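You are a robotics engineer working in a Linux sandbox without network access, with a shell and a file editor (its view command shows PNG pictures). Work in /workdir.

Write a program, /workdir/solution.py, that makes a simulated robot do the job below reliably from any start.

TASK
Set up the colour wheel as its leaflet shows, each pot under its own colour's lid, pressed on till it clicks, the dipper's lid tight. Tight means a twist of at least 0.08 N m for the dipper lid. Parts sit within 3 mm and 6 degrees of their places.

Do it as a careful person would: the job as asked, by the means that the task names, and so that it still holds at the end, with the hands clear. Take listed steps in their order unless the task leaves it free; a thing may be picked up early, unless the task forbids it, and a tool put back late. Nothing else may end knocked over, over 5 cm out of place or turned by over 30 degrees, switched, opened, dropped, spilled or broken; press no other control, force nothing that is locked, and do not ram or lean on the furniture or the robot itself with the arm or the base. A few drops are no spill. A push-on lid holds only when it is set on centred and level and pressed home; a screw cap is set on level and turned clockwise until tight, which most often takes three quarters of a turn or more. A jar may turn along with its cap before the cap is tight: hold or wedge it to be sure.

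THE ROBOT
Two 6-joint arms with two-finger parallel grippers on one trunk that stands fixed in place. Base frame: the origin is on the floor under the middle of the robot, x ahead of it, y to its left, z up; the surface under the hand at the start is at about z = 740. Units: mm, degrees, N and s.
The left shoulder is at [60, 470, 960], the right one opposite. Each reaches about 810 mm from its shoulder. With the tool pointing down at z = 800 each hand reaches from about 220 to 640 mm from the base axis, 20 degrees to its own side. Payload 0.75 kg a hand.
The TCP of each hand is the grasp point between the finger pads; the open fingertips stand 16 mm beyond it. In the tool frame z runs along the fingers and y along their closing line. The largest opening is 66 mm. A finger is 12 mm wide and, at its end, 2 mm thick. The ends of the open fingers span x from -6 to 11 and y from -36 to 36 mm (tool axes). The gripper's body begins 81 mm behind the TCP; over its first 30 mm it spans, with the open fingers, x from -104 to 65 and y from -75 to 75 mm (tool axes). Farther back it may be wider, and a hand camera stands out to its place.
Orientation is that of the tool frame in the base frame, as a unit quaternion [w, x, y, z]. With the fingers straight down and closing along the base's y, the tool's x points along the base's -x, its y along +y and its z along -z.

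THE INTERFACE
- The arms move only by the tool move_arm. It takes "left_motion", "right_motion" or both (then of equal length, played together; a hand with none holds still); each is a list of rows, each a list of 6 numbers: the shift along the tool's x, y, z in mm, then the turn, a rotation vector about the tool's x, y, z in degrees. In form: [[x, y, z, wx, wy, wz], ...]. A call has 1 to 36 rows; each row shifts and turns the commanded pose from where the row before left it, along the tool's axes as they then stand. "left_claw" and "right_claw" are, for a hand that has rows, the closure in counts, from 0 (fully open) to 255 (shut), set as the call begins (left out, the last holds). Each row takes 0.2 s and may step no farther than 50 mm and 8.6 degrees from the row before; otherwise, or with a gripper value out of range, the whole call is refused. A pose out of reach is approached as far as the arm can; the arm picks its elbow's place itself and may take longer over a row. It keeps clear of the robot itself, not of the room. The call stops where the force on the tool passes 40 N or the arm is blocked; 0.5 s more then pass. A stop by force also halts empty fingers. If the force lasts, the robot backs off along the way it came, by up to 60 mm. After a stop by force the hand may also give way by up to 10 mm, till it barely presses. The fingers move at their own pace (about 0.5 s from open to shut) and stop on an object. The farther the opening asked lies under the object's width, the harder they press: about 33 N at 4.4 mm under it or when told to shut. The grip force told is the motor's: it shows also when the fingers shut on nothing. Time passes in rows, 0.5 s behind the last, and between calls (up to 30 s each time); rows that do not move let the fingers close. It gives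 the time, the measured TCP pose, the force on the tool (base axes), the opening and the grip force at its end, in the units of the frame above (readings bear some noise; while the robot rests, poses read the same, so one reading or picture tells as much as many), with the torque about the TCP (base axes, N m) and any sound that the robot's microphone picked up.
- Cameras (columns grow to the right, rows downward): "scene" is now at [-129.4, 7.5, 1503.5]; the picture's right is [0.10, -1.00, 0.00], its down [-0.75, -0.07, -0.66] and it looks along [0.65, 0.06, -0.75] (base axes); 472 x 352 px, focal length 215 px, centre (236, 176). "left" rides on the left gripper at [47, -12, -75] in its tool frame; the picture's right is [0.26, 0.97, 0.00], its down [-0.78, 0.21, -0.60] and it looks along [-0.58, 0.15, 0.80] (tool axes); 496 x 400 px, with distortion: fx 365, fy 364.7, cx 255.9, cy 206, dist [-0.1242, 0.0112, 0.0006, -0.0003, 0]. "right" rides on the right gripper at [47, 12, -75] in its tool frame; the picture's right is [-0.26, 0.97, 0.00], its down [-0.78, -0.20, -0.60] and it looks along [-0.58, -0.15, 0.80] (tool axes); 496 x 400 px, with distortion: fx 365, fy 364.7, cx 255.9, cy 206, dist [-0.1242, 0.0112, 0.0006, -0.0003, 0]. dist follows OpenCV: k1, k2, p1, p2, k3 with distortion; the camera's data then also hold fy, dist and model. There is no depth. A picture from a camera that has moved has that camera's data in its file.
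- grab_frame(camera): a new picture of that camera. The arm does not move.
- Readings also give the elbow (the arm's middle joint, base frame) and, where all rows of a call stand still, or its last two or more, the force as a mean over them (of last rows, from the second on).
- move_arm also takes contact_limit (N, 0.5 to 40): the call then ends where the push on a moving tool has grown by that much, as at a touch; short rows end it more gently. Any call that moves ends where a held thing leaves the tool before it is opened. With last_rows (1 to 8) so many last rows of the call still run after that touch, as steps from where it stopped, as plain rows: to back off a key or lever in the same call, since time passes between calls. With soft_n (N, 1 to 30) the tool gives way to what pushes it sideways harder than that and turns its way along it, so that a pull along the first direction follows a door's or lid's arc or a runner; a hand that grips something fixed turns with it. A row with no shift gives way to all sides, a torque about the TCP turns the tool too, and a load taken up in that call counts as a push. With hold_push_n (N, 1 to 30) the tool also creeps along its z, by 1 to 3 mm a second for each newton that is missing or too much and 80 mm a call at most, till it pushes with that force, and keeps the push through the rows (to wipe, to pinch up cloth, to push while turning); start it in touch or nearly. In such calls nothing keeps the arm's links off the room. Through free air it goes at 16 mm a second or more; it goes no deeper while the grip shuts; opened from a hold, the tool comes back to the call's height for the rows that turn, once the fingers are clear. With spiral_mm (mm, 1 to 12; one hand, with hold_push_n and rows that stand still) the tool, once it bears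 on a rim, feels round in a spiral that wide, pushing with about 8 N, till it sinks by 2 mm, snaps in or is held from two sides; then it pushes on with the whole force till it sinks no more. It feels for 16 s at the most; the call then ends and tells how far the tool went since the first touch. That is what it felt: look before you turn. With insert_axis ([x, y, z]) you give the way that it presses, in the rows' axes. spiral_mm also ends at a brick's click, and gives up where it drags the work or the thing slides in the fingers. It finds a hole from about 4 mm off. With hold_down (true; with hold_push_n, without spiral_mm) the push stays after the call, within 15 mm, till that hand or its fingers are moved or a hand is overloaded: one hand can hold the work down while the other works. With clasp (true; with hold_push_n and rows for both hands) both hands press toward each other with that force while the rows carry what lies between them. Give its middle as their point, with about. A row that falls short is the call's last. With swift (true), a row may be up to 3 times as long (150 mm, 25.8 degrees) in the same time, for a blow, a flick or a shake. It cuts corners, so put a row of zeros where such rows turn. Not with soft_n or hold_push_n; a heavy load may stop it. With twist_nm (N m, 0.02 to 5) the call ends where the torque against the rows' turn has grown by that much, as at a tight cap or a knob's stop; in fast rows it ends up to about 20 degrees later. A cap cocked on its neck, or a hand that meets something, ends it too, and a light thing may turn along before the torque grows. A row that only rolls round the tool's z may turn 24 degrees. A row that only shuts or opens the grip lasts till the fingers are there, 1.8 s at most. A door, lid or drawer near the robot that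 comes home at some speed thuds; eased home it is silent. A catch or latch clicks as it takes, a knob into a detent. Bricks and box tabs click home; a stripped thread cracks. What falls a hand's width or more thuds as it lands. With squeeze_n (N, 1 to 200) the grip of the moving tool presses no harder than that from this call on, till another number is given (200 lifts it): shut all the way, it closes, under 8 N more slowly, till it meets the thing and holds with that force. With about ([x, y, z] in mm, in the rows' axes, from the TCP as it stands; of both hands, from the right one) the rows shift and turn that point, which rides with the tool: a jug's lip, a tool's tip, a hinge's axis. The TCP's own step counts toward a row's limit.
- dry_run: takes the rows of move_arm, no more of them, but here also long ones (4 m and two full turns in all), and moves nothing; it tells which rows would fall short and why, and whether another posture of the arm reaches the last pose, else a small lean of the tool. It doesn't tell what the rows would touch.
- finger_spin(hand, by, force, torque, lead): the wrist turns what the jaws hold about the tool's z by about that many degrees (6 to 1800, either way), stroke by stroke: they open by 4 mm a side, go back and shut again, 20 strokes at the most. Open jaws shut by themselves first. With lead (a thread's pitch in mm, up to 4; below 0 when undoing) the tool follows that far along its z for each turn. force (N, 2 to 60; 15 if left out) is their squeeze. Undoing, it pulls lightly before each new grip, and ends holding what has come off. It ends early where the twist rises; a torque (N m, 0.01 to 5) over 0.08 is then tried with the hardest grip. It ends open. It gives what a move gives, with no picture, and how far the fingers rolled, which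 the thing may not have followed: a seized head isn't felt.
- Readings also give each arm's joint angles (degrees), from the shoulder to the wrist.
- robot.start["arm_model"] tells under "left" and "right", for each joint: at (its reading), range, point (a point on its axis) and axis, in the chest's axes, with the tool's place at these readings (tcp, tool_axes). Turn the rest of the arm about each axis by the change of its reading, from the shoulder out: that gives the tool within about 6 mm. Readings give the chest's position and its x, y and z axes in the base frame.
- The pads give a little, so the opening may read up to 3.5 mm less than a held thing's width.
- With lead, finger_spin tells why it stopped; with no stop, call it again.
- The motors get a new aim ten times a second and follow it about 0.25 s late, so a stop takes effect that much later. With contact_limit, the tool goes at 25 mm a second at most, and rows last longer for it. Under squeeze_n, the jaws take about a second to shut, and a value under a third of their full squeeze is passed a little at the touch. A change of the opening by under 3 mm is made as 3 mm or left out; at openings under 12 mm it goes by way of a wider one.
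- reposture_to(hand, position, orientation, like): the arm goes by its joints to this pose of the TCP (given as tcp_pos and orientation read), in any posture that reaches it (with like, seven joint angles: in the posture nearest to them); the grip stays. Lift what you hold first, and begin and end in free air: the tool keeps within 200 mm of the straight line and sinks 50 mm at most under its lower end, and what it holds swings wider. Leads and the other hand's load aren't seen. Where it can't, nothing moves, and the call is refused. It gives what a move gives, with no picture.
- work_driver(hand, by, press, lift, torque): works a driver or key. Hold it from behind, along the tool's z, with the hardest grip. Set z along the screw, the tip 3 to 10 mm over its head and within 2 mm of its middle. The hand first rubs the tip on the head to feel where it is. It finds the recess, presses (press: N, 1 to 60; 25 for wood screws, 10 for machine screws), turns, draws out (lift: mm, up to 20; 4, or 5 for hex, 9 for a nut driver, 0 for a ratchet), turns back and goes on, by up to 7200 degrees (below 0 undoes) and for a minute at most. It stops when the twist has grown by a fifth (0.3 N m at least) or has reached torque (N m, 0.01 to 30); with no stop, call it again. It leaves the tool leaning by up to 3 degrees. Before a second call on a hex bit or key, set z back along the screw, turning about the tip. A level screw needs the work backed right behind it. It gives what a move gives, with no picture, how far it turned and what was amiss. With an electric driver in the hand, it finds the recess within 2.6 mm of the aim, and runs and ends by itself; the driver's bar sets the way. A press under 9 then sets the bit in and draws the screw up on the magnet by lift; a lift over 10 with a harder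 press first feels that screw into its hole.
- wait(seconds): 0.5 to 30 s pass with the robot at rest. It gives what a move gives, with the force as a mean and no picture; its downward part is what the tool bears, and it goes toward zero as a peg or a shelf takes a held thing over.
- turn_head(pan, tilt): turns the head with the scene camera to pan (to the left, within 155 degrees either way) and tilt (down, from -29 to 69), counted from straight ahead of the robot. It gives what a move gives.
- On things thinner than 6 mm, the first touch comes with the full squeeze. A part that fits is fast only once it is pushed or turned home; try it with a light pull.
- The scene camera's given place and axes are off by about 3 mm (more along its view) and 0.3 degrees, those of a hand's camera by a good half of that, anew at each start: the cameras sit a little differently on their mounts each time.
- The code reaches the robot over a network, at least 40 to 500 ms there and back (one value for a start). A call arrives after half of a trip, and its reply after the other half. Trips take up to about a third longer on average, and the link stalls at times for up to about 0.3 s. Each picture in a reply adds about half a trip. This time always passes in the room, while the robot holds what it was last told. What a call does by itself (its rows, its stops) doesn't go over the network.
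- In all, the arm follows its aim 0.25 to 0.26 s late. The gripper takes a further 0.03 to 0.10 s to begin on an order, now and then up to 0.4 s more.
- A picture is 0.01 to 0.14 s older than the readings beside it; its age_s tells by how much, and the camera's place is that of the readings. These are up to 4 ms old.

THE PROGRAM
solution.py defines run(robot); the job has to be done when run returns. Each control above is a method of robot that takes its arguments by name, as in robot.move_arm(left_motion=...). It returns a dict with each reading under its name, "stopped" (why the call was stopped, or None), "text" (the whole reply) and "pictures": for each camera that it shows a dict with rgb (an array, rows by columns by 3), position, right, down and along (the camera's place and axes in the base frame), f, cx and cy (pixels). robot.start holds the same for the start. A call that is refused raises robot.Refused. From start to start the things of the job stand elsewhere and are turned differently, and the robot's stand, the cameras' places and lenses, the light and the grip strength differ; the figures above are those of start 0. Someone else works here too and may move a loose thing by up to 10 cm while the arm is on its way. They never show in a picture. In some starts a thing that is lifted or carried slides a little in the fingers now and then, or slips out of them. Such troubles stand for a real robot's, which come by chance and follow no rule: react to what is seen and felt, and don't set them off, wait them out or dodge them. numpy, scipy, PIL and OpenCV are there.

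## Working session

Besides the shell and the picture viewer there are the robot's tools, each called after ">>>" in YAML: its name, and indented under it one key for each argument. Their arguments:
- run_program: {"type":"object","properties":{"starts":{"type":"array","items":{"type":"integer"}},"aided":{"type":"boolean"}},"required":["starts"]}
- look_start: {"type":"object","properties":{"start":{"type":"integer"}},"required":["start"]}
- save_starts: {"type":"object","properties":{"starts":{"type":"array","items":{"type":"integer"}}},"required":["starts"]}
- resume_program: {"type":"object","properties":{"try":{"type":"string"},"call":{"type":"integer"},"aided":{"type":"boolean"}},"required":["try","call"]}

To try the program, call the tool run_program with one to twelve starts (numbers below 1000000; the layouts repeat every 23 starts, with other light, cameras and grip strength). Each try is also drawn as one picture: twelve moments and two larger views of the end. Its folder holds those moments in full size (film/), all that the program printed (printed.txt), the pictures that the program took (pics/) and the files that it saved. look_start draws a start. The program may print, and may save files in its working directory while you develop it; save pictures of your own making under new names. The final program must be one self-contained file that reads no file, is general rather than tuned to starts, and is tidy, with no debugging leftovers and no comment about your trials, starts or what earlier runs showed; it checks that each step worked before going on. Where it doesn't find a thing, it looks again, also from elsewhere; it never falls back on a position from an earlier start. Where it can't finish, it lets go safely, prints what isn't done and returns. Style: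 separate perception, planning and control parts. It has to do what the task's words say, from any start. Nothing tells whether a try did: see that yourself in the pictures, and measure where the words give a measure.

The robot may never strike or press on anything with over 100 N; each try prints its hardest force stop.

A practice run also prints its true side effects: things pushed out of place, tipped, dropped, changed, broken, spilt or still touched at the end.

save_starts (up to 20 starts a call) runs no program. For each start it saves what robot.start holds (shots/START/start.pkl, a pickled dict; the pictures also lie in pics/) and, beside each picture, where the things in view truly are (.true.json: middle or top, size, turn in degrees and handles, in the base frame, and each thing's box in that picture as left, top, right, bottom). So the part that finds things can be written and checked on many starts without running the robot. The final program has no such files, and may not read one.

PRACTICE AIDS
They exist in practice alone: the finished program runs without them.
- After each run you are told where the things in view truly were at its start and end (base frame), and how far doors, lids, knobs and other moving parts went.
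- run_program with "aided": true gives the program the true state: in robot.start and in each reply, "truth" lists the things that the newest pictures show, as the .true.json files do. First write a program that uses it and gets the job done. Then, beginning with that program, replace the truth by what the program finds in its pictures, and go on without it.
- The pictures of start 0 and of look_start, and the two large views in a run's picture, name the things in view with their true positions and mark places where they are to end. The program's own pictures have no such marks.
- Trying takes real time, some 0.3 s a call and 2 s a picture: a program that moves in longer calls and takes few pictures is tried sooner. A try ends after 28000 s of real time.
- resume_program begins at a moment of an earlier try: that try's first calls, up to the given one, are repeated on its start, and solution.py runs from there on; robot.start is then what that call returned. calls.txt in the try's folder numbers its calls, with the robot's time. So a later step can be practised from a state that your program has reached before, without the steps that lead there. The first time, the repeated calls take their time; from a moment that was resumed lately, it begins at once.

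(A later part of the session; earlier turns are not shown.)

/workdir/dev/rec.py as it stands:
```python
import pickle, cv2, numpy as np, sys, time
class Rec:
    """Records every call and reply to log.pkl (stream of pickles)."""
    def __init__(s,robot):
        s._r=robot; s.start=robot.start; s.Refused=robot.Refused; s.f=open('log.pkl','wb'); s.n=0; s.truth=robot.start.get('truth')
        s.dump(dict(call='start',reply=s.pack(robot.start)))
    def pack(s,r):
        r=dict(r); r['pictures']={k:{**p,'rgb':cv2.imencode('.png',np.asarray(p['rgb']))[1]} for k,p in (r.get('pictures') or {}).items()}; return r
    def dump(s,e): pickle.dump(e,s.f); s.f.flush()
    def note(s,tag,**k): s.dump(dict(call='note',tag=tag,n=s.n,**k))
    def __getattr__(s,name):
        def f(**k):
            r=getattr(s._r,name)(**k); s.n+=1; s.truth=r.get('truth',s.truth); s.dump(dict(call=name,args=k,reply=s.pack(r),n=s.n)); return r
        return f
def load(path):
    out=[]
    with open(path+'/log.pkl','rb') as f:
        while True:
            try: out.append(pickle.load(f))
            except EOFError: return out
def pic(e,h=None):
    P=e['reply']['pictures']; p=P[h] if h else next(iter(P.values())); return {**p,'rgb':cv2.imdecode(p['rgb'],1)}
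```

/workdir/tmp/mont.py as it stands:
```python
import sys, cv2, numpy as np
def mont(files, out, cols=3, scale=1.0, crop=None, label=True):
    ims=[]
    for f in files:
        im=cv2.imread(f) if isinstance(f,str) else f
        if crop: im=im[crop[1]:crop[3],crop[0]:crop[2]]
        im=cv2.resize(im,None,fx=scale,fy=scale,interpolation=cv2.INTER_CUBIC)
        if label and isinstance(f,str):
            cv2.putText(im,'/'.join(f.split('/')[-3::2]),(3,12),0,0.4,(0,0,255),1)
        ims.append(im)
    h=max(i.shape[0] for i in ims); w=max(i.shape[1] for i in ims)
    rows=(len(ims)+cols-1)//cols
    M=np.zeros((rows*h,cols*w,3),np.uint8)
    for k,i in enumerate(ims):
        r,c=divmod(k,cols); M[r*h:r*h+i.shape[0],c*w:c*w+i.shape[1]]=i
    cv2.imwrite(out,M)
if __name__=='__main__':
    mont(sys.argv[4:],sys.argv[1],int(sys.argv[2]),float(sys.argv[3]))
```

```bash
cd /workdir && cat src/b_view.py
```

```text
# ======================================================================================
# Perception: pictures and edges
# ======================================================================================

def finger_line(line, side, opening, along):
    """Tool-frame points at the fractions `along` of a line on one finger."""
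    points = line[0] + np.asarray(along)[:, None] * (line[1] - line[0])
    return (points + [0.0, opening / 2, 0.0]) * [1.0, side, 1.0]


def camera_pose(picture):
    axes = np.array([picture["right"], picture["down"], picture["along"]], float).T
    return frame(nearest_rotation(axes), picture["position"])


class View:
    """A picture together with the pose of its camera."""

    def __init__(self, picture, pose):
        self.image = np.asarray(picture["rgb"], np.float32)
        self.focal = np.array([picture["f"], picture.get("fy", picture["f"])], float)
        self.centre = np.array([picture["cx"], picture["cy"]], float) - 0.5
        self.distortion = np.array(picture.get("dist", np.zeros(5)), float)
        self.pose = pose
        self.open = np.ones(self.image.shape[:2], np.float32)

    @property
    def eye(self):
        return self.pose[:3, 3]

    def project(self, points):
        local = (points - self.eye) @ self.pose[:3, :3]
        depth = np.maximum(local[..., 2], 1e-3)
        x, y = local[..., 0] / depth, local[..., 1] / depth
        k1, k2, p1, p2, k3 = self.distortion
        r2 = np.minimum(x * x + y * y, 2.5)
        gain = 1 + r2 * (k1 + r2 * (k2 + r2 * k3))
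        bent = np.stack([x * gain + 2 * p1 * x * y + p2 * (r2 + 2 * x * x),
                         y * gain + 2 * p2 * x * y + p1 * (r2 + 2 * y * y)], -1)
        return np.clip(bent * self.focal + self.centre, -1e4, 1e4)

    def rays(self, pixels):
        """Unit directions, in base axes, of the lines of sight through the pixels."""
        pixels = np.asarray(pixels, float)
        matrix = np.diag([*self.focal, 1.0])
        matrix[:2, 2] = self.centre
        flat = cv2.undistortPointsIter(pixels.reshape(-1, 1, 2), matrix, self.distortion,
                                       None, None, (3, 30, 1e-9)).reshape(pixels.shape)
        return unit(np.concatenate([flat, np.ones_like(flat[..., :1])], -1)) @ self.pose[:3, :3].T

    def on_level(self, pixels, z):
        rays = self.rays(pixels)
        return self.eye + rays * (z - self.eye[2]) / np.minimum(rays[..., 2:], -1e-3)

    def sample(self, pixels, layer=None):
        """Values of the picture, or of a layer of its size, at a list or grid of pixels."""
        grid = np.asarray(pixels, np.float32)
        if grid.ndim == 2:
            return self.sample(grid[None], layer)[0]
        return cv2.remap(self.image if layer is None else layer, grid[..., 0], grid[..., 1],
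                         cv2.INTER_LINEAR, borderMode=cv2.BORDER_CONSTANT)

    def shows(self, points):
        return self.sample(self.project(points), self.open) > 0.99

    def without(self, bodies):
        """This view with the convex outlines of some sets of points marked as covered."""
        other = copy.copy(self)
        other.open = self.open.copy()
        for points in bodies:
            if ((points - self.eye) @ self.pose[:3, 2]).min() > 20:
                hull = cv2.convexHull(np.round(self.project(points)).astype(np.int32))
                cv2.fillConvexPoly(other.open, hull, 0.0)
                cv2.polylines(other.open, [hull], True, 0.0, 3)
        return other

    def hide_fingers(self, tool, opening):
        for side in (-1, 1):
            outline = np.vstack([finger_line(FINGER_FRONT, side, opening, np.linspace(2.8, 0, 12)),
                                 finger_line(FINGER_TIP, side, opening, [1.0, 0.0]),
                                 finger_line(FINGER_BACK, side, opening, np.linspace(0, 1.6, 12))])
            pixels = self.project(apply(tool, outline))
            corner = [pixels[0, 0] + side * 500, pixels[-1, 1] + 500]
            polygon = np.round(np.vstack([pixels, corner])).astype(np.int32)
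            cv2.fillPoly(self.open, [polygon], 0.0)
            cv2.polylines(self.open, [polygon], True, 0.0, 5)


def warmth(colours):
    """High on bright wood, low on the grey mat."""
    return 1.5 * np.log(colours[..., 0] + 10) - np.log(colours[..., 2] + 10)


def edge_field(colours, seen):
    """For each point of a picture a complex number, of size 1 on a clear edge, whose angle is twice
    that of the way across the edge, counted from down the picture to its right."""
    colours = cv2.GaussianBlur(np.log(colours + 10), (0, 0), 0.7)
    slope = np.gradient(colours, axis=0) + 1j * np.gradient(colours, axis=1)
    return (slope ** 2).sum(2) / ((np.abs(slope) ** 2).sum(2) + 0.003) * cv2.erode(seen, np.ones((7, 7)))


class Overhead:
    """A view redrawn as from straight above, on a square grid round a centre and on its level."""

    def __init__(self, view, centre, half, pitch):
        self.pitch, self.centre = pitch, centre
        self.grid = self.offsets(half) + centre
        pixels = view.project(self.grid)
        self.colours = view.sample(pixels)
        self.seen = (view.sample(pixels, view.open) > 0.99).astype(np.float32)

    def offsets(self, half):
        return square_grid(half, self.pitch)

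    def mean(self, layer, zone):
        """A layer's mean over a zone round each point, and the share of the zone in view."""
        kernel = (zone / zone.sum()).astype(np.float32)
        total, cover = (cv2.filter2D(a.astype(np.float32), -1, kernel, borderType=cv2.BORDER_CONSTANT)
                        for a in (layer * self.seen, self.seen))
        return total / (cover + 1e-3), cover

    def contrast(self, layer, high, low, least=1.0):
        """How much a layer is higher in one zone than in another; it fades where less than the
        share `least` of them is in view."""
        (first, first_cover), (second, second_cover) = self.mean(layer, high), self.mean(layer, low)
        return (first - second) * np.clip(np.minimum(first_cover, second_cover) / least, 0, 1) ** 4

    def roundness(self, inner, outer):
        """How well edges run along a ring round each point, from -1 to 1."""
        edges = edge_field(self.colours, self.seen)
        offsets = self.offsets(outer) @ [1, 1j, 0]
        zone = (np.abs(offsets) > inner) & (np.abs(offsets) < outer)
        kernel = zone * np.exp(2j * np.angle(offsets)) / zone.sum()
        return sum(cv2.filter2D(part(edges).astype(np.float32), -1, part(kernel).astype(np.float32),
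                                borderType=cv2.BORDER_CONSTANT) for part in (np.real, np.imag))

    def peak(self, layer, reach=np.inf):
        """A layer's highest value within reach of the centre, and its place."""
        layer = np.where(np.abs(self.grid - self.centre).max(2) <= reach, layer, -np.inf)
        index = np.unravel_index(layer.argmax(), layer.shape)
        return layer[index], self.grid[index]


DARKER, BRIGHTER, WHITER, WARMER, ANY = range(5)


class Outline:
    """Edges expected on a body, in its own frame: points, the edges' directions there, the
    way across them, and how the picture changes when going that way."""

    def __init__(self):
        self.points, self.along, self.across = np.zeros((3, 0, 3))
        self.change = np.zeros(0, int)

    def add(self, points, along, across, change):
        self.points = np.vstack([self.points, points])
        self.along = np.vstack([self.along, np.broadcast_to(along, points.shape)])
        self.across = np.vstack([self.across, np.broadcast_to(across, points.shape)])
        self.change = np.r_[self.change, np.full(len(points), change)]
        return self

    def add_circle(self, centre, radius, count, change, keep=None):
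        points, outward = ring(radius, count)
        if keep is not None:
            points, outward = points[keep(outward)], outward[keep(outward)]
        return self.add(points + centre, np.cross(UP, outward), outward, change)


def find_edges(view, pose, outline, span):
    """Looks up to `span` pixels across each point of a posed outline for its edge.
    Gives the edges' pixels, their normals, which were in view and which were found."""
    points = apply(pose, outline.points)
    pixels = view.project(points)
    along = view.project(points + 0.05 * unit(outline.along) @ pose[:3, :3].T) - pixels
    across = view.project(points + 0.05 * outline.across @ pose[:3, :3].T) - pixels
    normals = unit(along[:, ::-1] * [1, -1])
    normals *= np.where((normals * across).sum(1) < 0, -1, 1)[:, None]
    offsets = np.arange(-span - 3, span + 3.1, 0.5)
    probes = pixels[:, None] + offsets[None, :, None] * normals[:, None]
    clear = view.sample(probes, view.open) > 0.99
    slope = 2 * gaussian_filter1d(view.sample(probes), 2, axis=1, order=1)
    inside = view.sample(pixels - 3 * normals)
    lacking = inside.max(1, keepdims=True) - inside + 1.0
    whitening = (slope * (lacking / lacking.sum(1, keepdims=True))[:, None]).sum(2)
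    choices = [-slope.mean(2), slope.mean(2), whitening, slope[..., 0] - slope[..., 2], np.sqrt((slope ** 2).mean(2))]
    strength = np.choose(outline.change[:, None], choices)
    before, middle, after = strength[:, 5:-7], strength[:, 6:-6], strength[:, 7:-5]
    peak = (middle >= before) & (middle > after) & (middle > 2.0) & clear[:, 3:-9] & clear[:, 9:-3]
    enough = np.maximum(8.0, 0.5 * np.where(peak, middle, 0).max(1, keepdims=True))
    score = np.where(peak, np.minimum(middle, enough) * np.exp(-(offsets[6:-6] / span) ** 2), 0)
    best = score.argmax(1)
    a, b, c = (s[np.arange(len(best)), best] for s in (before, middle, after))
    distance = offsets[best + 6] + 0.25 * np.clip((a - c) / np.minimum(a - 2 * b + c, -1e-6), -2, 2)
    in_view = clear[:, len(offsets) // 2]
    return pixels + distance[:, None] * normals, normals, in_view, in_view & (score.max(1) > 0)


class Fit:
    """A fitted pose, with how many outline points were in view and how many lay on edges."""

    def __init__(self, pose, in_view, matched):
        self.pose, self.in_view, self.matched = pose, in_view, matched

    @property
    def share(self):
        return self.matched / max(self.in_view, 1)


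def fit_outline(views, pose, outline, spans, doubt, prior=None, slack=0.8):
    """Fits a body's pose to the edges in one or more views, searching ever closer.
    `doubt` is the spread of the prior pose: shifts and turns along the base axes, or a matrix
    with one such step in each column.
    `outline` may be a function of the view and the pose, for edges that depend on them.
    An edge within `slack` pixels of its place counts as a match."""
    prior = pose if prior is None else prior
    stiffness = np.diag(1 / np.square(doubt)) if np.ndim(doubt) == 1 else np.linalg.inv(doubt @ doubt.T)
    in_view, errors = 0, np.zeros(0)
    for span in spans:
        sightings, in_view = [], 0
        for view in views:
            shape = outline(view, pose) if callable(outline) else outline
            pixels, normals, visible, found = find_edges(view, pose, shape, span)
            sightings.append((view, shape.points[found], pixels[found], normals[found]))
            in_view += visible.sum()

        def misfit(trial):
            return np.concatenate([((view.project(apply(trial, points)) - pixels) * normals).sum(1)
                                   for view, points, pixels, normals in sightings])

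        scale = max(0.75 * slack, span / 3)
        for _ in range(3):
            errors = misfit(pose)
            slopes = np.stack([(misfit(nudged(pose, step)) - errors) / step.sum()
                               for step in np.diag([0.01] * 3 + [1e-4] * 3)], 1)
            weights = 1 / (1 + (errors / scale) ** 2) ** 2 / (2 * scale) ** 2
            pull = slopes.T @ (weights * errors) + stiffness @ step_between(prior, pose)
            pose = nudged(pose, -np.linalg.solve(slopes.T @ (slopes * weights[:, None]) + stiffness, pull))
        errors = misfit(pose)
    return Fit(pose, in_view, int((np.abs(errors) < slack).sum()))


def doubt_of(level, height, tilt, spin):
    """Spread of a pose: mm sideways and in height, degrees of tilt and of spin."""
    return np.array([level, level, height, rad(tilt), rad(tilt), rad(spin)])


def locate_camera(pictures, mount):
    """The camera's pose on the hand, from the fingers' outline in its (picture, opening)s."""
    views = {View(picture, mount): opening for picture, opening in pictures}

    def fingers(view, _):
        outline = Outline()
        for side in (-1, 1):
            for line, ends, across in ((FINGER_TIP, (0.2, 0.8), (0, -side, 1)),
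                                       (FINGER_BACK, (0, 1), (-1, -side, 0)),
                                       (FINGER_FRONT, (0, 1), (1, 0, 1))):
                points = finger_line(line, side, views[view], np.linspace(*ends, 8))
                outline.add(points, points[1] - points[0], across, BRIGHTER)
        return outline

    fit = fit_outline(list(views), np.eye(4), fingers, (16, 10, 6, 3, 2), doubt_of(3, 3, 0.01, 0.01))
    return inverse(fit.pose) @ mount


# ======================================================================================
# Perception: the mat and the wheel
# ======================================================================================

def search_mat(view, centre):
    """The pose of the grey mat, which lies under the given point, on the wooden table."""
    plan = Overhead(view, np.r_[centre[:2], MAT_Z], 800, 6.0)
    best = (-np.inf, None)
    for spin in rad(np.arange(-12, 13, 2)):
        off = (np.abs(plan.offsets(480) @ turn_z(spin))[..., :2] - MAT_HALF).max(2)
        score, place = plan.peak(plan.contrast(warmth(plan.colours), abs(off - 14) < 12, abs(off + 14) < 12, 0.5), 300)
        best = max(best, (score, frame(turn_z(spin), place)), key=lambda found: found[0])
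    return best[1]


def mat_outline():
    outline = Outline()
    for outward in direction(np.arange(4) * np.pi / 2):
        along = np.cross(UP, outward)
        spread = np.abs(along[:2]) @ MAT_HALF - 15
        points = outward * np.r_[MAT_HALF, 0.0] + np.arange(-spread, spread, 12)[:, None] * along
        outline.add(points, along, outward, WARMER)
    return outline


def well_direction(colour):
    """Direction of a colour's well in the wheel's frame, whose x points at the yellow dot."""
    return direction(-COLOURS.index(colour) * np.pi / 4)


def wheel_outline(empty_wells=COLOURS, empty_socket=True, dots=True):
    outline = Outline().add_circle(0.0, WHEEL_RADIUS, 160, DARKER)
    for colour in empty_wells:
        outline.add_circle(WELL_RING * well_direction(colour), WELL_RADIUS, 36, BRIGHTER)
    for colour in DOTTED if dots else ():
        outline.add_circle(DOT_RING * well_direction(colour), DOT_RADIUS, 20, ANY)
    for normal in direction(np.pi / 6 + np.arange(6 if empty_socket else 0) * np.pi / 3):
        along = np.cross(UP, normal)
        outline.add(SOCKET_APOTHEM * normal + np.linspace(-11, 11, 10)[:, None] * along,
                    along, normal, BRIGHTER)
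    return outline


def search_wheel(view, guess, reach, empty_wells=COLOURS):
    """Finds the bright wheel and its dark wells within `reach` of a guessed pose and within a
    sixteenth of a turn.  Gives its pose and its contrast, about 1 at best."""
    plan = Overhead(view, guess[:3, 3], reach + WHEEL_RADIUS + 14, 1.5)
    light = np.log(plan.colours.mean(2) + 10)
    wood = (plan.colours[..., 0] > 1.15 * plan.colours[..., 2]).astype(np.float32)
    radius = np.linalg.norm(plan.offsets(23), axis=2)
    well = (np.tanh(2 * plan.contrast(light, abs(radius - 20) < 2.5, radius < 14))
            * plan.mean(wood, radius < 22.5)[0] ** 4)
    radius = np.linalg.norm(plan.offsets(WHEEL_RADIUS + 14), axis=2) - WHEEL_RADIUS
    rim = np.tanh(4 * plan.contrast(warmth(plan.colours), abs(radius + 7) < 5, abs(radius - 8) < 5, least=0.3))
    best = (-np.inf, guess)
    for spin in rad(np.arange(-21, 24, 3)):
        rotation = turn_z(spin) @ guess[:3, :3]
        shifts = [np.round(WELL_RING / plan.pitch * rotation @ well_direction(c)).astype(int) for c in empty_wells]
        total = (3 * rim + sum(np.roll(well, -shift[:2], (0, 1)) for shift in shifts)) / (3 + len(shifts))
        score, place = plan.peak(total - 0.02 * abs(spin), reach)
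        best = max(best, (score, frame(rotation, place)), key=lambda found: found[0])
    return best[1], best[0]


def orient_wheel(views, pose):
    """Turns a wheel pose by eighths so that its x points at the yellow dot."""
    spots = np.vstack([np.zeros((1, 3)), ring(2.5, 6)[0]])
    tints = np.zeros((8, 3))
    for view in views:
        for index, colour in enumerate(COLOURS):
            dot = apply(pose, DOT_RING * well_direction(colour) + spots)
            wood = apply(pose, DOT_RING * turn_z(0.2) @ well_direction(colour) + spots)
            if view.shows(np.vstack([dot, wood])).all():
                dot, wood = (np.log(view.sample(view.project(p)).mean(0) + 10) for p in (dot, wood))
                tints[index] += dot - wood
    tints -= tints.mean(1, keepdims=True)
    expected = {"yellow": (0.3, 0.5, -0.8), "red": (0.8, -0.6, -0.2), "blue": (-0.6, -0.2, 0.8)}
    scores = [sum(tints[(COLOURS.index(colour) + k) % 8] @ expected[colour] for colour in DOTTED)
              for k in range(8)]
    return pose @ frame(turn_z(-np.argmax(scores) * np.pi / 4), 0.0)


def sight_bare_wheel(view, guess, oriented):
    """The empty wheel's pose as a camera sees it whose own pose is far from sure; None if it
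    isn't there.  Unless the guess is `oriented`, its turn is found from the dots."""
    doubt = doubt_of(10, 10, 5, 5)
    pose, contrast = search_wheel(view, guess, 140)
    if contrast < 0.3:
        return None
    pose = fit_outline([view], pose, wheel_outline(empty_socket=False, dots=False), (14, 10, 6, 4), doubt).pose
    fit = fit_outline([view], pose if oriented else orient_wheel([view], pose), wheel_outline(), (8, 5, 3, 2), doubt)
    return fit.pose if fit.matched > 120 and fit.share > 0.55 else None


ArmModel = namedtuple("ArmModel", "chain mount sightings")
ARM_DOUBT = np.r_[rad([1.0, 0.6, 0.6, 2.5, 2.0, 4.0]), [1.5] * 3, 1.2, 1.2, 0.4, [0.3] * 3, rad([0.2] * 3)]


def fit_arms(models, wheel):
    """Fits the errors of one arm or both to their sightings of the wheel, each being joint angles
    and the wheel's pose as seen from the camera.  Gives each arm's true chain and camera mount,
    the wheel's pose and the greatest misfit in mm."""
    spread = np.r_[doubt_of(30, 0.2, 0.05, 10), np.tile(ARM_DOUBT, len(models))]
    weights = np.outer([2.5 / max(1.0, np.linalg.norm(seen[:3, 3]) / 200)
                        for model in models for _, seen in model.sightings], [1, 1, 1, 150, 150, 150])

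    def unpack(scaled):
        errors = scaled * spread
        return ([(model.chain.corrected(own[:12]), nudged(model.mount, own[12:]))
                 for model, own in zip(models, errors[6:].reshape(len(models), -1))], nudged(wheel, errors[:6]))

    def steps(scaled):
        truths, true_wheel = unpack(scaled)
        return np.array([step_between(true_wheel, chain.pose(angles) @ mount @ seen)
                         for model, (chain, mount) in zip(models, truths) for angles, seen in model.sightings])

    best = least_squares(lambda scaled: np.r_[scaled, (steps(scaled) * weights).ravel()], np.zeros(len(spread)),
                         method="lm", xtol=1e-4, ftol=1e-4).x
    return (*unpack(best), np.abs(steps(best)[:, :3]).max())
```

```bash
cd /workdir && cat dev/hook.py && cat tmp/st.py && cat tmp/d6.py && head -70 runs/037_start126/trace.txt
```

```text
import sys, time, pickle, functools, traceback
sys.path.insert(0, '/workdir/dev')
from rec import Rec
np.set_printoptions(precision=1, suppress=True, linewidth=200)
TAG = ['']
ROBOT = [None]
TRACE = open('trace.txt', 'w', buffering=1)
DEPTH = [0]
def log(*a): print('%4d' % ROBOT[0].n, ' ' * DEPTH[0], *a, file=TRACE)
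_view = Arm.view
def _logged_view(self, picture=None):
    v = _view(self, picture)
    self.robot.note(TAG[0] or sys._getframe(1).f_code.co_name, hand=self.hand, camera=v.pose, tool=self.pose, opening=self.opening)
    return v
Arm.view = _logged_view

def part_named(name):
    if name == 'water dipper': return THE_DIPPER
    if name == 'dipper lid': return THE_CAP
    w = name.split()
    if name.endswith('paint pot'): return Part(POT, w[0])
    if name.endswith('pot lid'): return Part(LID, w[0])

def true_pose(e):
    p = part_named(e['name']); t = rad(e['tilt']); ax = np.array([-np.sin(t), 0, np.cos(t)])
    c = np.array(e['centre'], float)
    if t < 0.05: return frame(turn_z(rad(e['yaw'])), [c[0], c[1], e['foot_top_z'][0] + p.kind.height])
    return stance(c + ax * p.kind.height / 2, ax)

def show(x):
    if isinstance(x, Arm): return x.hand[0].upper()
    if isinstance(x, Part): return str(x)
    if isinstance(x, Kind): return x.name
    if isinstance(x, Move): return 'Move(%.1f %s lean %s goal %s)' % (x.cost, show(x.arm), x.arm and round(np.degrees(np.arccos(-x.grasp[2, 2])) * np.sign(x.grasp[2, 0] * -1)), show(x.goal))
    if isinstance(x, np.ndarray) and x.shape == (4, 4): return '%s<%.1f@%.0f' % (x[:3, 3], np.degrees(tilt_of(x)), np.degrees(heading(x[:3, 2])))
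    if isinstance(x, (float, np.floating)): return '%.2f' % x
    if isinstance(x, tuple): return '(' + ' '.join(show(y) for y in x) + ')'
    if isinstance(x, (View, Table, list, Scout)): return ''
    return str(x)

def truth_of(part):
    return [(e['centre'], e['tilt'], e['yaw']) for e in ROBOT[0].truth or [] if part_named(e['name']) == part]

def traced(f, enter=True):
    @functools.wraps(f)
    def g(*a, **k):
        head = f.__name__ + ' ' + ' '.join(filter(None, (show(x) for x in a)))
        if enter: log('>', head); DEPTH[0] += 1
        try: r = f(*a, **k)
        finally: DEPTH[0] -= enter
        log('<', f.__name__ if enter else head, '=', show(r), *(truth_of(a[1]) if f.__name__ in ('recognise', 'find_pose') else ()))
        return r
    return g

for name in ('install', 'carry', 'make_room', 'seat', 'set_down', 'screw', 'press', 'survey', 'calibrate_both', 'drag_wheel', 'review', 'turn_over'):
    if hasattr(Job, name): setattr(Job, name, traced(getattr(Job, name)))
for name in ('pick', 'hover', 'lower', 'inspect', 'stroke', 'find_wheel', 'locate', 'locate_foot', 'locate_closely', 'locate_lying_dipper', 'insert', 'check_seat', 'let_go'):
    if hasattr(Job, name): setattr(Job, name, traced(getattr(Job, name), False))
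recognise, orient_dipper, find_pose = traced(recognise, False), traced(orient_dipper, False), traced(find_pose, False)
_traces_of = traces_of
def traces_of(view, table, part):
    r = _traces_of(view, table, part); log('traces', len(r), *truth_of(part)); return r
Arm.settle = traced(Arm.settle, False)
_held = recognise_held
def recognise_held(view, part, tool, guess):
    r = _held(view, part, tool, guess); log('< recognise', part, show(guess), '=', show(r), *truth_of(part)); return r
_wiggle = Job.wiggle
def _logged_wiggle(self, arm, tool, steps):
    _wiggle(self, arm, tool, steps); log('< wiggled = %.2f' % (arm.pose[2, 3] - tool[2, 3]))
Job.wiggle = _logged_wiggle
_plan_move = plan_move
def plan_move(arms, table, part, direct=True):
    m = _plan_move(arms, table, part, direct); log('plan', str(part), show(table.loose[part]), show(m)); return m
_take = Arm._take
def _logged_take(self, reply):
    _take(self, reply)
    if reply.get('stopped') or reply.get('heard'): log('!!', self.hand, reply.get('stopped'), reply.get('heard'), self.pose[:3, 3], reply[self.hand + '_force'], reply[self.hand + '_moment'], self.opening)
Arm._take = _logged_take
_slip = Slipped.__init__
def _logged_slip(self, *a):
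    _slip(self, *a); log('SLIP')
Slipped.__init__ = _logged_slip
_update = Scout.update_wheel
def _logged_update(self, *a, **k):
    old = self.table.wheel; ok = _update(self, *a, **k)
    log('wheel', ok, step_between(old, self.table.wheel)[:3], '%.1f' % np.degrees(step_between(old, self.table.wheel)[5])); return ok
Scout.update_wheel = _logged_update

def snapshot(job):
    state = {k: v for k, v in job.__dict__.items() if k not in ('robot', 'arms', 'out', 'table')}
    arms = [{k: (v.__dict__ if isinstance(v, Chain) else v) for k, v in a.__dict__.items() if k not in ('robot', 'reply', 'load')} for a in job.arms]
    t = job.table
    return dict(arms=arms, out=[a.hand for a in job.out], done=[STEPS.index(p) for p in job.done], mat=t.mat, wheel=t.wheel,
                loose={STEPS.index(p): v for p, v in t.loose.items()}, seated={STEPS.index(p): v for p, v in t.seated.items()})
_carry = Job.carry
def _saved_carry(self, part, *a, **k):
    self.robot.note('state', part=STEPS.index(part), state=snapshot(self)); return _carry(self, part, *a, **k)
Job.carry = _saved_carry

_run = run
def run(robot):
    ROBOT[0] = robot = Rec(robot)
    t0 = time.process_time()
    try: _run(robot)
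    except Exception: log(traceback.format_exc()); print(traceback.format_exc()[-600:])
    print('calls', robot.n, 'cpu %.0f' % (time.process_time() - t0))
from v import *
def state(run,call):
    L=load('runs/'+run); st=dict(L[0]['reply']); st['pictures']={k:pic(L[0],k) for k in st['pictures']}
    class P: start=st
    job=Job(P); S=[e for e in L if e['call']=='note' and e['tag']=='state' and e['n']<=call][-1]['state']
    for a,sv in zip(job.arms,S['arms']):
        c=sv['chain']; a.chain=Chain(c['shoulder'],c['lengths'],c['zeros']); a.mount=sv['mount']; a.angles=sv['angles']
    t=job.table=Table(S['mat'],S['wheel']); t.loose={STEPS[k]:v for k,v in S['loose'].items()}; t.seated={STEPS[k]:v for k,v in S['seated'].items()}
    return job
from st import *
S=[v for v in shots('runs/037_start126') if 455<=v.n<=1079 and v.tag=='view_load']
job=state('037_start126',1100); W=job.table.wheel; print(W[:3,3])
ims=[]
for v in S[1:4]+S[-3:]:
    im=v.image[...,::-1].astype(np.uint8).copy(); o=wheel_outline([c for c in COLOURS if c not in('pink','red','orange')],False)
    im=cv2.resize(im,None,fx=1.25,fy=1.25)
    for p in v.project(apply(W,o.points)): cv2.circle(im,tuple(np.round((p+.5)*1.25-.5).astype(int)),1,(0,0,255),-1)
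    cv2.putText(im,str(v.n),(5,20),0,0.7,(0,0,255),2); ims.append(im)
cv2.imwrite('tmp/a.png',np.vstack([np.hstack(ims[i:i+3]) for i in range(0,6,3)]))
   6  > calibrate_both 
  48   wheel True [  1.3 -30.7   0.1] -2.4
  48   < find_wheel L = [506.3 -48.5 769.2]<0.1@-156
  48  < calibrate_both = None
  48  > survey 
  80  < survey = None
  80  > carry orange pot
  82   < recognise orange pot [661.9 -15.6 786. ]<0.0@-42 = [662.2 -17.  786. ]<0.0@-23
  82   < locate orange pot = None
  82   plan orange pot [662.2 -17.  786. ]<0.0@-23 Move(30.0 R lean 55 goal [ 563.6 -274.9  786. ]<0.0@0)
  85   < recognise orange pot [662.2 -17.  786. ]<0.0@-23 = [661.1 -13.7 786.3]<0.1@-135
  89   < settle R [650.  -23.  788.3]<124.9@40 [ 3.2  0.  16.5] = [-0.1 -0.3  0.6]
  90   < pick R orange pot [-11.1  -9.3   2. ]<125.0@40 = True
  90   > set_down R [ 563.6 -274.9  786. ]<0.0@0
  94    < recognise orange pot [ 567.6 -296.1  824.7]<0.5@-78 = [ 568.6 -301.   824.7]<0.4@112
  94    < hover R [ 566.2 -289.4  785.7]<126.0@100 = 
  96    < settle R [ 565.1 -284.6  792. ]<125.1@100 [21.4 -0.1 27. ] = [ 0.6 -1.8 -0.6]
  97    < lower R [ 565.1 -284.6  785.5]<125.1@100 = 1.79
 100    < let_go R pot = None
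 100   < set_down = None
 100  < carry = None
 100  > install dipper
 100   > carry dipper
 104    < recognise dipper [638.3 297.6 801.6]<0.0@162 = [638.2 297.1 801.6]<0.0@169
 110    < recognise dipper [638.2 297.1 801.6]<0.0@169 = None
 110    < recognise dipper [638.2 297.1 801.6]<0.0@169 = None
 110    < recognise dipper [638.2 297.1 801.6]<0.0@169 = None
 110    < locate_foot  = False
 110    traces 2
 116    < find_pose dipper [638.4 302.7 775. ] = None
 122    < find_pose dipper [666.4 306.7 775. ] = None
 124    < recognise dipper [638.2 297.1 801.6]<0.0@169 = None
 130    < recognise dipper [638.2 297.1 801.6]<0.0@169 = None
 130    < recognise dipper [638.2 297.1 801.6]<0.0@169 = None
 130    < recognise dipper [638.2 297.1 801.6]<0.0@169 = None
 130    < locate_foot  = False
 130    traces 2
 136    < find_pose dipper [674.1 392.8 763. ] = None
 144    < find_pose dipper [684.1 390.8 763. ] = None
 146    < recognise dipper [638.2 297.1 801.6]<0.0@169 = None
 152    < recognise dipper [638.2 297.1 801.6]<0.0@169 = None
 152    < recognise dipper [638.2 297.1 801.6]<0.0@169 = None
 152    < recognise dipper [638.2 297.1 801.6]<0.0@169 = None
 152    < locate_foot  = False
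 152    traces 2
 158    < find_pose dipper [630.9 391.5 763. ] = None
 164    < find_pose dipper [654.9 391.5 763. ] = None
 166    < recognise dipper [638.2 297.1 801.6]<0.0@169 = None
 172    < recognise dipper [638.2 297.1 801.6]<0.0@169 = None
 172    < recognise dipper [638.2 297.1 801.6]<0.0@169 = None
 172    < recognise dipper [638.2 297.1 801.6]<0.0@169 = None
 172    < locate_foot  = False
 172    traces 2
 178    < find_pose dipper [664.7 220.2 775. ] = [656.7 220.9 803.8]<0.7@32
 178    < recognise dipper [656.5 220.7 801.5]<0.0@-148 = [659.7 219.  801.5]<0.1@168
 178    < recognise dipper [656.5 220.7 801.5]<0.0@-148 = [658.8 220.3 801.7]<0.1@130
 178    < recognise dipper [656.5 220.7 801.5]<0.0@-148 = [659.1 222.6 801.7]<0.1@-166
 178    < orient_dipper  = 0.21
 178    < locate_foot  = True
 178    < locate dipper = None
 178    plan dipper [659.1 222.6 801.7]<0.1@-166 Move(3.5 L lean 27 goal None)
 180    < recognise dipper [659.1 222.6 801.7]<0.1@-166 = [660.  220.2 801.4]<0.0@137
 183    < settle L [658.8 220.4 798.8]<153.0@-8 [ 3.2  0.  16.5] = [-0.6  0.2 -0.4]
 184    < pick L dipper [-1.1  0.4 -2.6]<153.0@-20 = True
 184    > seat L
 188     < recognise dipper [516.5 -30.4 853.1]<0.9@-144 = [517.1 -31.5 853.8]<1.3@-175
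 188     < hover L [516.6 -34.  805.2]<152.6@-49 = 
 188     wheel True [-0.1 -0.3 -0.3] -0.2
 188     < check_seat L = True
 191     < settle L [515.3 -32.4 817.7]<153.2@-50 [19.3 -0.1 42.3] = [ 0.1  0.6 -1.2]
```

```bash
cd /workdir && cat tmp/v.py && cat dev/rec.py && sed -n 1,60p runs/037_start126/calls.txt | cut -c1-160; ls runs/037_start126 | head -20
```

```text
import sys; sys.path.insert(0,'dev'); sys.path.insert(0,'tmp')
from lib import *
from rec import load,pic
from mont import mont
np.set_printoptions(precision=2,suppress=True,linewidth=220)
def shots(run):
    L=load(run); out=[]
    for p,e in zip(L,L[1:]):
        if e['call']=='note' and 'camera' in e and p['call']=='grab_frame':
            v=View(pic(p),e['camera']); v.tag=e['tag']; v.n=e['n']; v.note=e; v.truth=p['reply'].get('truth')
            if 'tool' in e: v.hide_fingers(e['tool'],e['opening']); v.tool=e['tool']
            out.append(v)
    return out
def crop(v,centre,half=70,scale=3,lines=(),label=None):
    c=np.round(v.project(np.array(centre,float)[None])[0]).astype(int)
    im=cv2.copyMakeBorder(v.image[...,::-1].astype(np.uint8),500,500,500,500,0)
    c=np.clip(c,-300,700)
    im=im[500+c[1]-half:500+c[1]+half,500+c[0]-half:500+c[0]+half]
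    im=cv2.resize(im,None,fx=scale,fy=scale,interpolation=cv2.INTER_CUBIC)
    for pts in lines:
        for p in (v.project(pts)-c+half+0.5)*scale-0.5: cv2.circle(im,tuple(np.round(p*16).astype(int)),10,(0,0,255),-1,cv2.LINE_AA,4)
    if label: cv2.putText(im,label,(3,14),0,0.5,(0,0,255),1)
    return im
def part_named(name):
    if name=='water dipper': return THE_DIPPER
    if name=='dipper lid': return THE_CAP
    w=name.split()
    if name.endswith('paint pot'): return Part(POT,w[0])
    if name.endswith('pot lid'): return Part(LID,w[0])
def true_pose(e):
    p=part_named(e['name']); t=rad(e['tilt']); ax=np.array([-np.sin(t),0,np.cos(t)])
    c=np.array(e['centre'],float)
    if t<0.05: return frame(turn_z(rad(e['yaw'])),[c[0],c[1],e['foot_top_z'][0]+p.kind.height])
    return stance(c+ax*p.kind.height/2,ax)
def layout(s):
    import json
    T={}
    for c in ('scene','left','right'):
        for e in json.load(open('shots/%d/pics/000_%s.true.json'%(s,c)))['things']: T[e['name']]=e
    w=T['colour wheel disc']
    t=Table(frame(np.eye(3),[550,w['centre'][1],752]),frame(turn_z(rad(w['yaw'])),[*w['centre'][:2],769]))
    for n,e in T.items():
        if part_named(n): t.loose[part_named(n)]=true_pose(e)
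    return t
def data(s):
    import pickle
    D=pickle.load(open('tmp/data%d.pkl'%s,'rb')); out=[]
    for d in D['V']:
        v=View({**d['png'],'rgb':cv2.imdecode(d['png']['rgb'],1)},d['camera']); v.hide_fingers(d['tool'],d['opening'])
        v.tag,v.n,v.truth,v.tool,v.hand=d['tag'],d['n'],d['truth'],d['tool'],d['hand']; out.append(v)
    T=[e for v in out for e in v.truth if 'disc' in e['name']][0]
    return out,Table(frame(np.eye(3),[D['wheel'][0,3]+550-T['centre'][0],D['wheel'][1,3],752]),D['wheel']),D
DS=(100,101,103,105,112,113,114,92,99,109)
def truths(v):
    return {part_named(e['name']):true_pose(e) for e in v.truth if part_named(e['name'])}
def offset(V,t):
    T=[e for v in V if v.tag=='survey' for e in v.truth if 'disc' in e['name']][0]
    return np.r_[t.wheel[:2,3]-T['centre'][:2],0]
def hsv(c):
    return cv2.cvtColor(np.asarray(c,np.float32).reshape(1,-1,3),cv2.COLOR_RGB2HSV)[0]
import pickle, cv2, numpy as np, sys, time
class Rec:
    """Records every call and reply to log.pkl (stream of pickles)."""
    def __init__(s,robot):
        s._r=robot; s.start=robot.start; s.Refused=robot.Refused; s.f=open('log.pkl','wb'); s.n=0; s.truth=robot.start.get('truth')
        s.dump(dict(call='start',reply=s.pack(robot.start)))
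    def pack(s,r):
        r=dict(r); r['pictures']={k:{**p,'rgb':cv2.imencode('.png',np.asarray(p['rgb']))[1]} for k,p in (r.get('pictures') or {}).items()}; return r
    def dump(s,e): pickle.dump(e,s.f); s.f.flush()
    def note(s,tag,**k): s.dump(dict(call='note',tag=tag,n=s.n,**k))
    def __getattr__(s,name):
        def f(**k):
            r=getattr(s._r,name)(**k); s.n+=1; s.truth=r.get('truth',s.truth); s.dump(dict(call=name,args=k,reply=s.pack(r),n=s.n)); return r
        return f
def load(path):
    out=[]
    with open(path+'/log.pkl','rb') as f:
        while True:
            try: out.append(pickle.load(f))
            except EOFError: return out
def pic(e,h=None):
    P=e['reply']['pictures']; p=P[h] if h else next(iter(P.values())); return {**p,'rgb':cv2.imdecode(p['rgb'],1)}
1 1.3 s move_arm
2 4.1 s move_arm
3 4.9 s move_arm
4 7.7 s move_arm
5 8.8 s turn_head
6 8.9 s grab_frame
7 13.2 s move_arm
8 13.2 s grab_frame
9 15.8 s move_arm
10 15.8 s grab_frame
11 18.3 s move_arm
12 18.4 s grab_frame
13 21.2 s move_arm
14 21.3 s grab_frame
15 24.4 s move_arm
16 24.5 s grab_frame
17 27.2 s move_arm
18 27.3 s grab_frame
19 30.0 s move_arm
20 30.1 s grab_frame
21 32.2 s move_arm
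22 32.3 s grab_frame
23 34.1 s move_arm
24 34.2 s grab_frame
25 35.4 s move_arm
26 38.8 s move_arm
27 42.2 s move_arm
28 42.3 s grab_frame
29 45.0 s move_arm
30 45.1 s grab_frame
31 47.8 s move_arm
32 47.8 s grab_frame
33 50.6 s move_arm
34 50.6 s grab_frame
35 53.8 s move_arm
36 53.9 s grab_frame
37 56.6 s move_arm
38 56.6 s grab_frame
39 59.2 s move_arm
40 59.2 s grab_frame
41 61.8 s move_arm
42 61.9 s grab_frame
43 63.8 s move_arm
44 63.9 s grab_frame
45 65.0 s move_arm
46 68.4 s move_arm
47 71.8 s move_arm
48 71.9 s grab_frame
49 74.9 s move_arm
50 75.0 s grab_frame
51 76.8 s move_arm
52 76.9 s grab_frame
53 78.6 s move_arm
54 78.6 s grab_frame
55 80.6 s move_arm
56 80.7 s grab_frame
57 82.3 s move_arm
58 82.4 s grab_frame
59 84.0 s move_arm
60 84.1 s grab_frame
calls.txt
film
film.png
log.pkl
pics
printed.txt
solution.py
trace.txt
```

```bash
cd /workdir && cat src/e_arm.py && sed -n 150,272p src/a_head.py
```

```text
# ======================================================================================
# Control: one arm
# ======================================================================================

SAG = rad([0.0, 0.5, 0.0, 0.0, 0.0, 0.0])
SPARE = rad([5.0, 0.7, 5.0, 5.0, 5.0, 5.0])
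STIFFNESS = 1000 * np.array([60.0, 240.0, 250.0, 25.0, 110.0, 10.0])
MOST_ERROR = np.r_[[4.0] * 3, [rad(0.8)] * 3]


def read_pose(reply, hand):
    w, x, y, z = reply[hand + "_orientation"]
    return frame(Rotation.from_quat([x, y, z, w]).as_matrix(), reply[hand + "_tcp_pos"])


def claw_for(opening):
    return int(np.clip(round(np.interp(opening, (0, 14, 56.2, FULL_OPENING), (255, 200, 40, 0))), 0, 255))


class Slipped(Exception):
    """The load has left the fingers."""


class Arm:
    """Moves an arm to true poses.  Its joints stick and lag, so the aim of each is led past
    its goal by an amount that is learnt on the way."""

    def __init__(self, robot, hand):
        self.robot, self.hand = robot, hand
        self.side = 1 if hand == "left" else -1
        self._read_model(robot.start)
        self.chain = self.read_chain
        picture = robot.start["pictures"][hand]
        self.mount = inverse(read_pose(robot.start, hand)) @ camera_pose(picture)
        self.heard = ""
        self.load, self.held = None, np.eye(4)  # the part in the hand, and its pose in the tool's frame
        self._take(robot.start)
        self.command = self.read_chain.pose(self.angles)
        self.bias = np.zeros(6)
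        self.play = rad([0.28, 0.75, 0.35, 0.15, 0.2, 0.28])

    def _read_model(self, start):
        model = start["arm_model"][self.hand]
        chest = frame(np.array(start.get("chest axes", np.eye(3)), float).T, start.get("chest position", (0, 0, 960)))
        self.joints = [j for j, (low, high) in enumerate(model["range"]) if high > low]
        points = apply(chest, model["point"])[self.joints]
        tool = chest @ frame(nearest_rotation(np.array(model["tool_axes"]).T), model["tcp"])
        corners = np.array([points[1], points[2], points[4], tool[:3, 3]])
        self.read_chain = Chain(points[1], np.linalg.norm(np.diff(corners, axis=0), axis=1))
        angles = self.read_chain.solve(tool)
        axes = np.array(model["axis"])[self.joints] @ chest[:3, :3].T
        self.senses = np.sign((self.read_chain.links(angles)[0] * axes).sum(1))
        self.origins = angles - self.senses * rad(model["at"])[self.joints]
        self.limits = np.sort(self.origins[:, None] + self.senses[:, None] * rad(model["range"])[self.joints], 1)

    def _take(self, reply):
        """Takes over a reply's readings; the tool's pose refines the coarse joint angles."""
        self.reply = reply
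        self.heard += str(reply.get("heard", ""))
        self.opening = reply[self.hand + "_gripper_width"]
        angles = self.origins + self.senses * rad(reply[self.hand + "_joint angles"])[self.joints]
        weights = np.r_[[1 / 0.12] * 3, [1 / rad(0.05)] * 3]
        slopes = self.read_chain.jacobian(angles) * weights[:, None]
        error = step_between(self.read_chain.pose(angles), read_pose(reply, self.hand)) * weights
        self.angles = angles + np.linalg.solve(slopes.T @ slopes + np.eye(6) / rad(0.04) ** 2, slopes.T @ error)

    @property
    def pose(self):
        return self.chain.pose(self.angles)

    def reaches(self, pose, bend=rad(16)):
        """Whether the arm reaches a pose with its elbow and wrist bent and no joint at its end."""
        angles = self.chain.solve(pose)
        return bool(angles[2] > bend and angles[4] > rad(9) and abs(angles[3]) < rad(130)
                    and (angles > self.limits[:, 0] + SPARE).all() and (angles < self.limits[:, 1] - SPARE).all())

    def load_shape(self):
        """A list of the load's points in the tool's frame; empty without a load."""
        return [apply(self.held, part_shape(self.load.kind))] if self.load else []

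    def shape(self):
        """Points over the hand and its load, in the tool's frame."""
        return np.vstack([hand_shape(FULL_OPENING)[0], *self.load_shape()])

    def picture(self):
        return self.robot.grab_frame(camera=self.hand)["pictures"][self.hand]

    def view(self, picture=None):
        """A new view from the hand's camera, with the fingers marked as covering it."""
        view = View(picture or self.picture(), self.pose @ self.mount)
        view.hide_fingers(self.pose, self.opening)
        return view

    def send(self, commands, rest=0, opening=None, **options):
        """Plays a list of commanded poses, one row each, then rests for some rows.  False if
        the arm was stopped or fell short."""
        poses = [self.command]
        for goal in commands:
            start, step = poses[-1], step_between(poses[-1], goal)
            count = int(max(np.linalg.norm(step[:3]) / 48, np.linalg.norm(step[3:]) / rad(8.3))) + 1
            poses += [nudged(start, step * (k + 1) / count) for k in range(count)]
        poses += [poses[-1]] * rest
        if opening is not None:
            options[self.hand + "_claw"] = claw_for(opening)
        for first in range(0, len(poses) - 1, 36):
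            part = poses[first:first + 37]
            steps = [inverse(a) @ b for a, b in zip(part, part[1:])]
            rows = [np.r_[s[:3, 3], np.degrees(turn_of(s[:3, :3]))].round(4).tolist() for s in steps]
            self._take(self.robot.move_arm(**{self.hand + "_motion": rows}, **options))
            halted = self.reply["stopped"] or "out of reach" in self.reply["text"]
            self.command = self.read_chain.pose(self.angles) if halted else part[-1]
            if self.load and self.opening < self.load.kind.width - 4:
                raise Slipped()
            if halted:
                return False
        return True

    def command_for(self, angles, way):
        """The command that brings the joints to these angles, each coming that way (-1, 0, 1)."""
        return nudged(self.read_chain.pose(angles + way * self.play - SAG), self.bias)

    def levers(self, angles, point):
        """How a point of the tool moves with each joint."""
        slopes = self.chain.jacobian(angles)
        return slopes[:3] + np.cross(slopes[3:].T, self.chain.pose(angles)[:3, :3] @ point).T

    def pushing(self, angles, point, force, way=np.zeros(6)):
        """The command with which a point of the tool, held up at these angles, pushes down with
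        a force.  The shoulder is on its way down; the other joints come the given way."""
        give = self.levers(angles, point).T @ (-force * UP) / STIFFNESS
        return self.command_for(angles + give, np.where(np.arange(6) == 1, 1.0, way))

    def grip(self, opening, squeeze=200.0):
        self.send([], rest=4, opening=opening, squeeze_n=squeeze)

    def relax(self):
        """Eases the push off whatever the hand bears on, without lifting the hand."""
        step = step_between(self.command, self.pushing(self.angles, TIP, 0.0))
        self.send([nudged(self.command, share * step) for share in (0.35, 0.7, 1.0)])

    def bearing(self):
        """The rotation about the upright whose x points from the shoulder to the tool."""
        return turn_z(heading(self.pose[:3, 3] - self.chain.shoulder))

    def lead(self, path):
        """Commands that draw the sticking joints along a list of joint angles, and the way in
        which each joint goes last."""
        commands, at, way = [], self.angles, np.zeros(6)
        for angles in path:
            moves = np.abs(angles - at) > rad(0.03)
            way = np.where(moves, np.sign(angles - at), way)
            at = np.where(moves, angles, at)
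            commands.append(self.command_for(at, way))
        return commands, way

    def trace(self, goals, speed):
        """Joint angles, a row apart, along straight lines through the goals at `speed` mm/s."""
        path, start = [], self.pose
        for goal in goals:
            step = step_between(start, goal)
            length = max(np.linalg.norm(step[:3]), 250 * np.linalg.norm(step[3:]))
            count = int(length / (0.2 * speed)) + 1
            shares = np.arange(1, count + 1) / count
            if goal is goals[-1] and length / count > 5:
                shares = np.r_[shares[:-1], 1 - np.array([0.45, 0.15, 0.0]) / count]
            path += [self.chain.solve(nudged(start, step * share)) for share in shares]
            start = goal
        return path

    def follow(self, path, learn=True, **options):
        commands, way = self.lead(path)
        done = self.send(commands, **options)
        if done and learn:
            error = step_between(self.pose, self.chain.pose(path[-1]))
            self.bias = self.bias + 0.3 * np.clip(error, -MOST_ERROR, MOST_ERROR)
            levers = self.chain.jacobian(self.angles)[:3, :2]
            self.play[:2] += 0.15 * way[:2] * np.clip(error[:3] @ levers / (levers ** 2).sum(0), -0.006, 0.006)
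        return done

    def move(self, *goals, speed=150.0, **options):
        """Moves through the goals in free air."""
        return self.follow(self.trace(goals, speed), **options)

    def settle(self, goal, point=np.zeros(3), level=0.7, height=1.5, tries=6, learn=True):
        """Homes in on a goal till a point of the tool is within the bounds.  Gives what is left."""
        for attempt in range(tries + 1):
            error = apply(goal, point) - apply(self.pose, point)
            if attempt == tries or (np.hypot(*error[:2]) < level and abs(error[2]) < height):
                return error
            levers = self.levers(self.angles, point)
            joints = [0, 1, 4]
            change = np.zeros(6)
            change[joints] = np.linalg.solve(levers[:, joints], error)
            if np.abs(step_between(self.chain.pose(self.angles + change), goal)[3:]).max() < rad(1.0):
                self.follow([self.angles + change], learn)
            else:
                self.move(goal, speed=40.0, learn=learn)

def inverse(pose):
    return frame(pose[:3, :3].T, -pose[:3, :3].T @ pose[:3, 3])


def apply(pose, points):
    return np.asarray(points, float) @ pose[:3, :3].T + pose[:3, 3]


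def shifted(pose, shift):
    return frame(pose[:3, :3], pose[:3, 3] + shift)


def nudged(pose, step):
    """The pose shifted by step[:3] and turned about its origin by step[3:] (base axes)."""
    return frame(turn(step[3:]) @ pose[:3, :3], pose[:3, 3] + step[:3])


def step_between(a, b):
    """The step that nudges pose a to pose b."""
    return np.r_[b[:3, 3] - a[:3, 3], turn_of(b[:3, :3] @ a[:3, :3].T)]


def attitude(yaw, pitch):
    """Tool rotation with the fingers leaning from straight down towards the heading yaw."""
    return turn_z(yaw) @ turn_y(np.pi - pitch)


def backed(tool, distance):
    """The tool's pose drawn back along its fingers and a little upwards."""
    return shifted(tool, distance * unit(0.4 * UP - tool[:3, 2]))


def tilt_of(pose):
    return angle_between(pose[:3, 2], UP)


def lies(pose):
    return tilt_of(pose) > rad(60)


def overturned(pose):
    return tilt_of(pose) > rad(135)


def middle_of(kind, pose):
    return apply(pose, -kind.height / 2 * UP)


def upside_down(kind):
    """The turn, in a part's frame, that swaps its ends."""
    return frame(turn_y(np.pi), -kind.height * UP)


def levelled(pose, z):
    """The pose set upright, at that height."""
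    return frame(turn_onto(pose[:3, 2], UP) @ pose[:3, :3], np.r_[pose[:2, 3], z])


def stance(top, axis):
    """Pose of a round part with that axis, its x axis in the upright plane through the axis."""
    return frame(turn_z(heading(axis)) @ turn_y(angle_between(axis, UP)), top)


def ring(radius, count, z=0.0):
    """Points on a circle round the z axis, and their outward directions."""
    outward = direction((np.arange(count) + 0.5) * 2 * np.pi / count)
    return radius * outward + z * UP, outward


def square_grid(half, pitch):
    """Level points, a pitch apart, up to `half` either way from the origin."""
    count = int(half / pitch)
    x, y = np.meshgrid(*[np.arange(-count, count + 1) * pitch] * 2, indexing="ij")
    return np.stack([x, y, np.zeros_like(x)], -1)


class Chain:
    """Kinematics of an arm.  Its angles are: heading, lean of the upper arm, bend of the
    elbow, roll of the forearm, bend of the wrist and roll of the tool."""

    def __init__(self, shoulder, lengths, zeros=np.zeros(6)):
        self.shoulder = np.asarray(shoulder, float)
        self.lengths = np.asarray(lengths, float)
        self.zeros = zeros

    def links(self, angles):
        """The joints' axes, a point on each of them, and the tool's pose."""
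        q = angles + self.zeros
        base = turn_z(q[0])
        forearm = base @ turn_y(q[1] + q[2])
        rolled = forearm @ turn_z(q[3])
        tool = rolled @ turn_y(q[4]) @ turn_z(q[5])
        elbow = self.shoulder + self.lengths[0] * (base @ turn_y(q[1]))[:, 2]
        wrist = elbow + self.lengths[1] * forearm[:, 2]
        axes = np.array([UP, base[:, 1], base[:, 1], forearm[:, 2], rolled[:, 1], tool[:, 2]])
        points = np.array([self.shoulder, self.shoulder, elbow, wrist, wrist, wrist])
        return axes, points, frame(tool, wrist + self.lengths[2] * tool[:, 2])

    def pose(self, angles):
        return self.links(angles)[2]

    def jacobian(self, angles):
        axes, points, tool = self.links(angles)
        return np.vstack([np.cross(axes, tool[:3, 3] - points).T, axes.T])

    def solve(self, pose):
        """Angles for a pose, elbow up; the elbow comes out straight where it is too far."""
        upper, fore, hand = self.lengths
        reach = pose[:3, 3] - hand * pose[:3, 2] - self.shoulder
        azimuth = heading(reach)
        cosine = (reach @ reach - upper ** 2 - fore ** 2) / (2 * upper * fore)
        bend = np.arccos(min(1.0, max(-1.0, cosine)))
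        lean = (np.arctan2(np.hypot(reach[0], reach[1]), reach[2])
                - np.arctan2(fore * np.sin(bend), upper + fore * np.cos(bend)))
        rest = (turn_z(azimuth) @ turn_y(lean + bend)).T @ pose[:3, :3]
        wrist = (np.arctan2(rest[1, 2], rest[0, 2]), np.arccos(min(1.0, rest[2, 2])),
                 np.arctan2(rest[2, 1], -rest[2, 0]))
        return np.array([azimuth, lean, bend, *wrist]) - self.zeros

    def corrected(self, errors):
        """This chain with errors in its zeros (6), its shoulder's place (3) and lengths (3)."""
        return Chain(self.shoulder + errors[6:9], self.lengths + errors[9:12], errors[:6])
```

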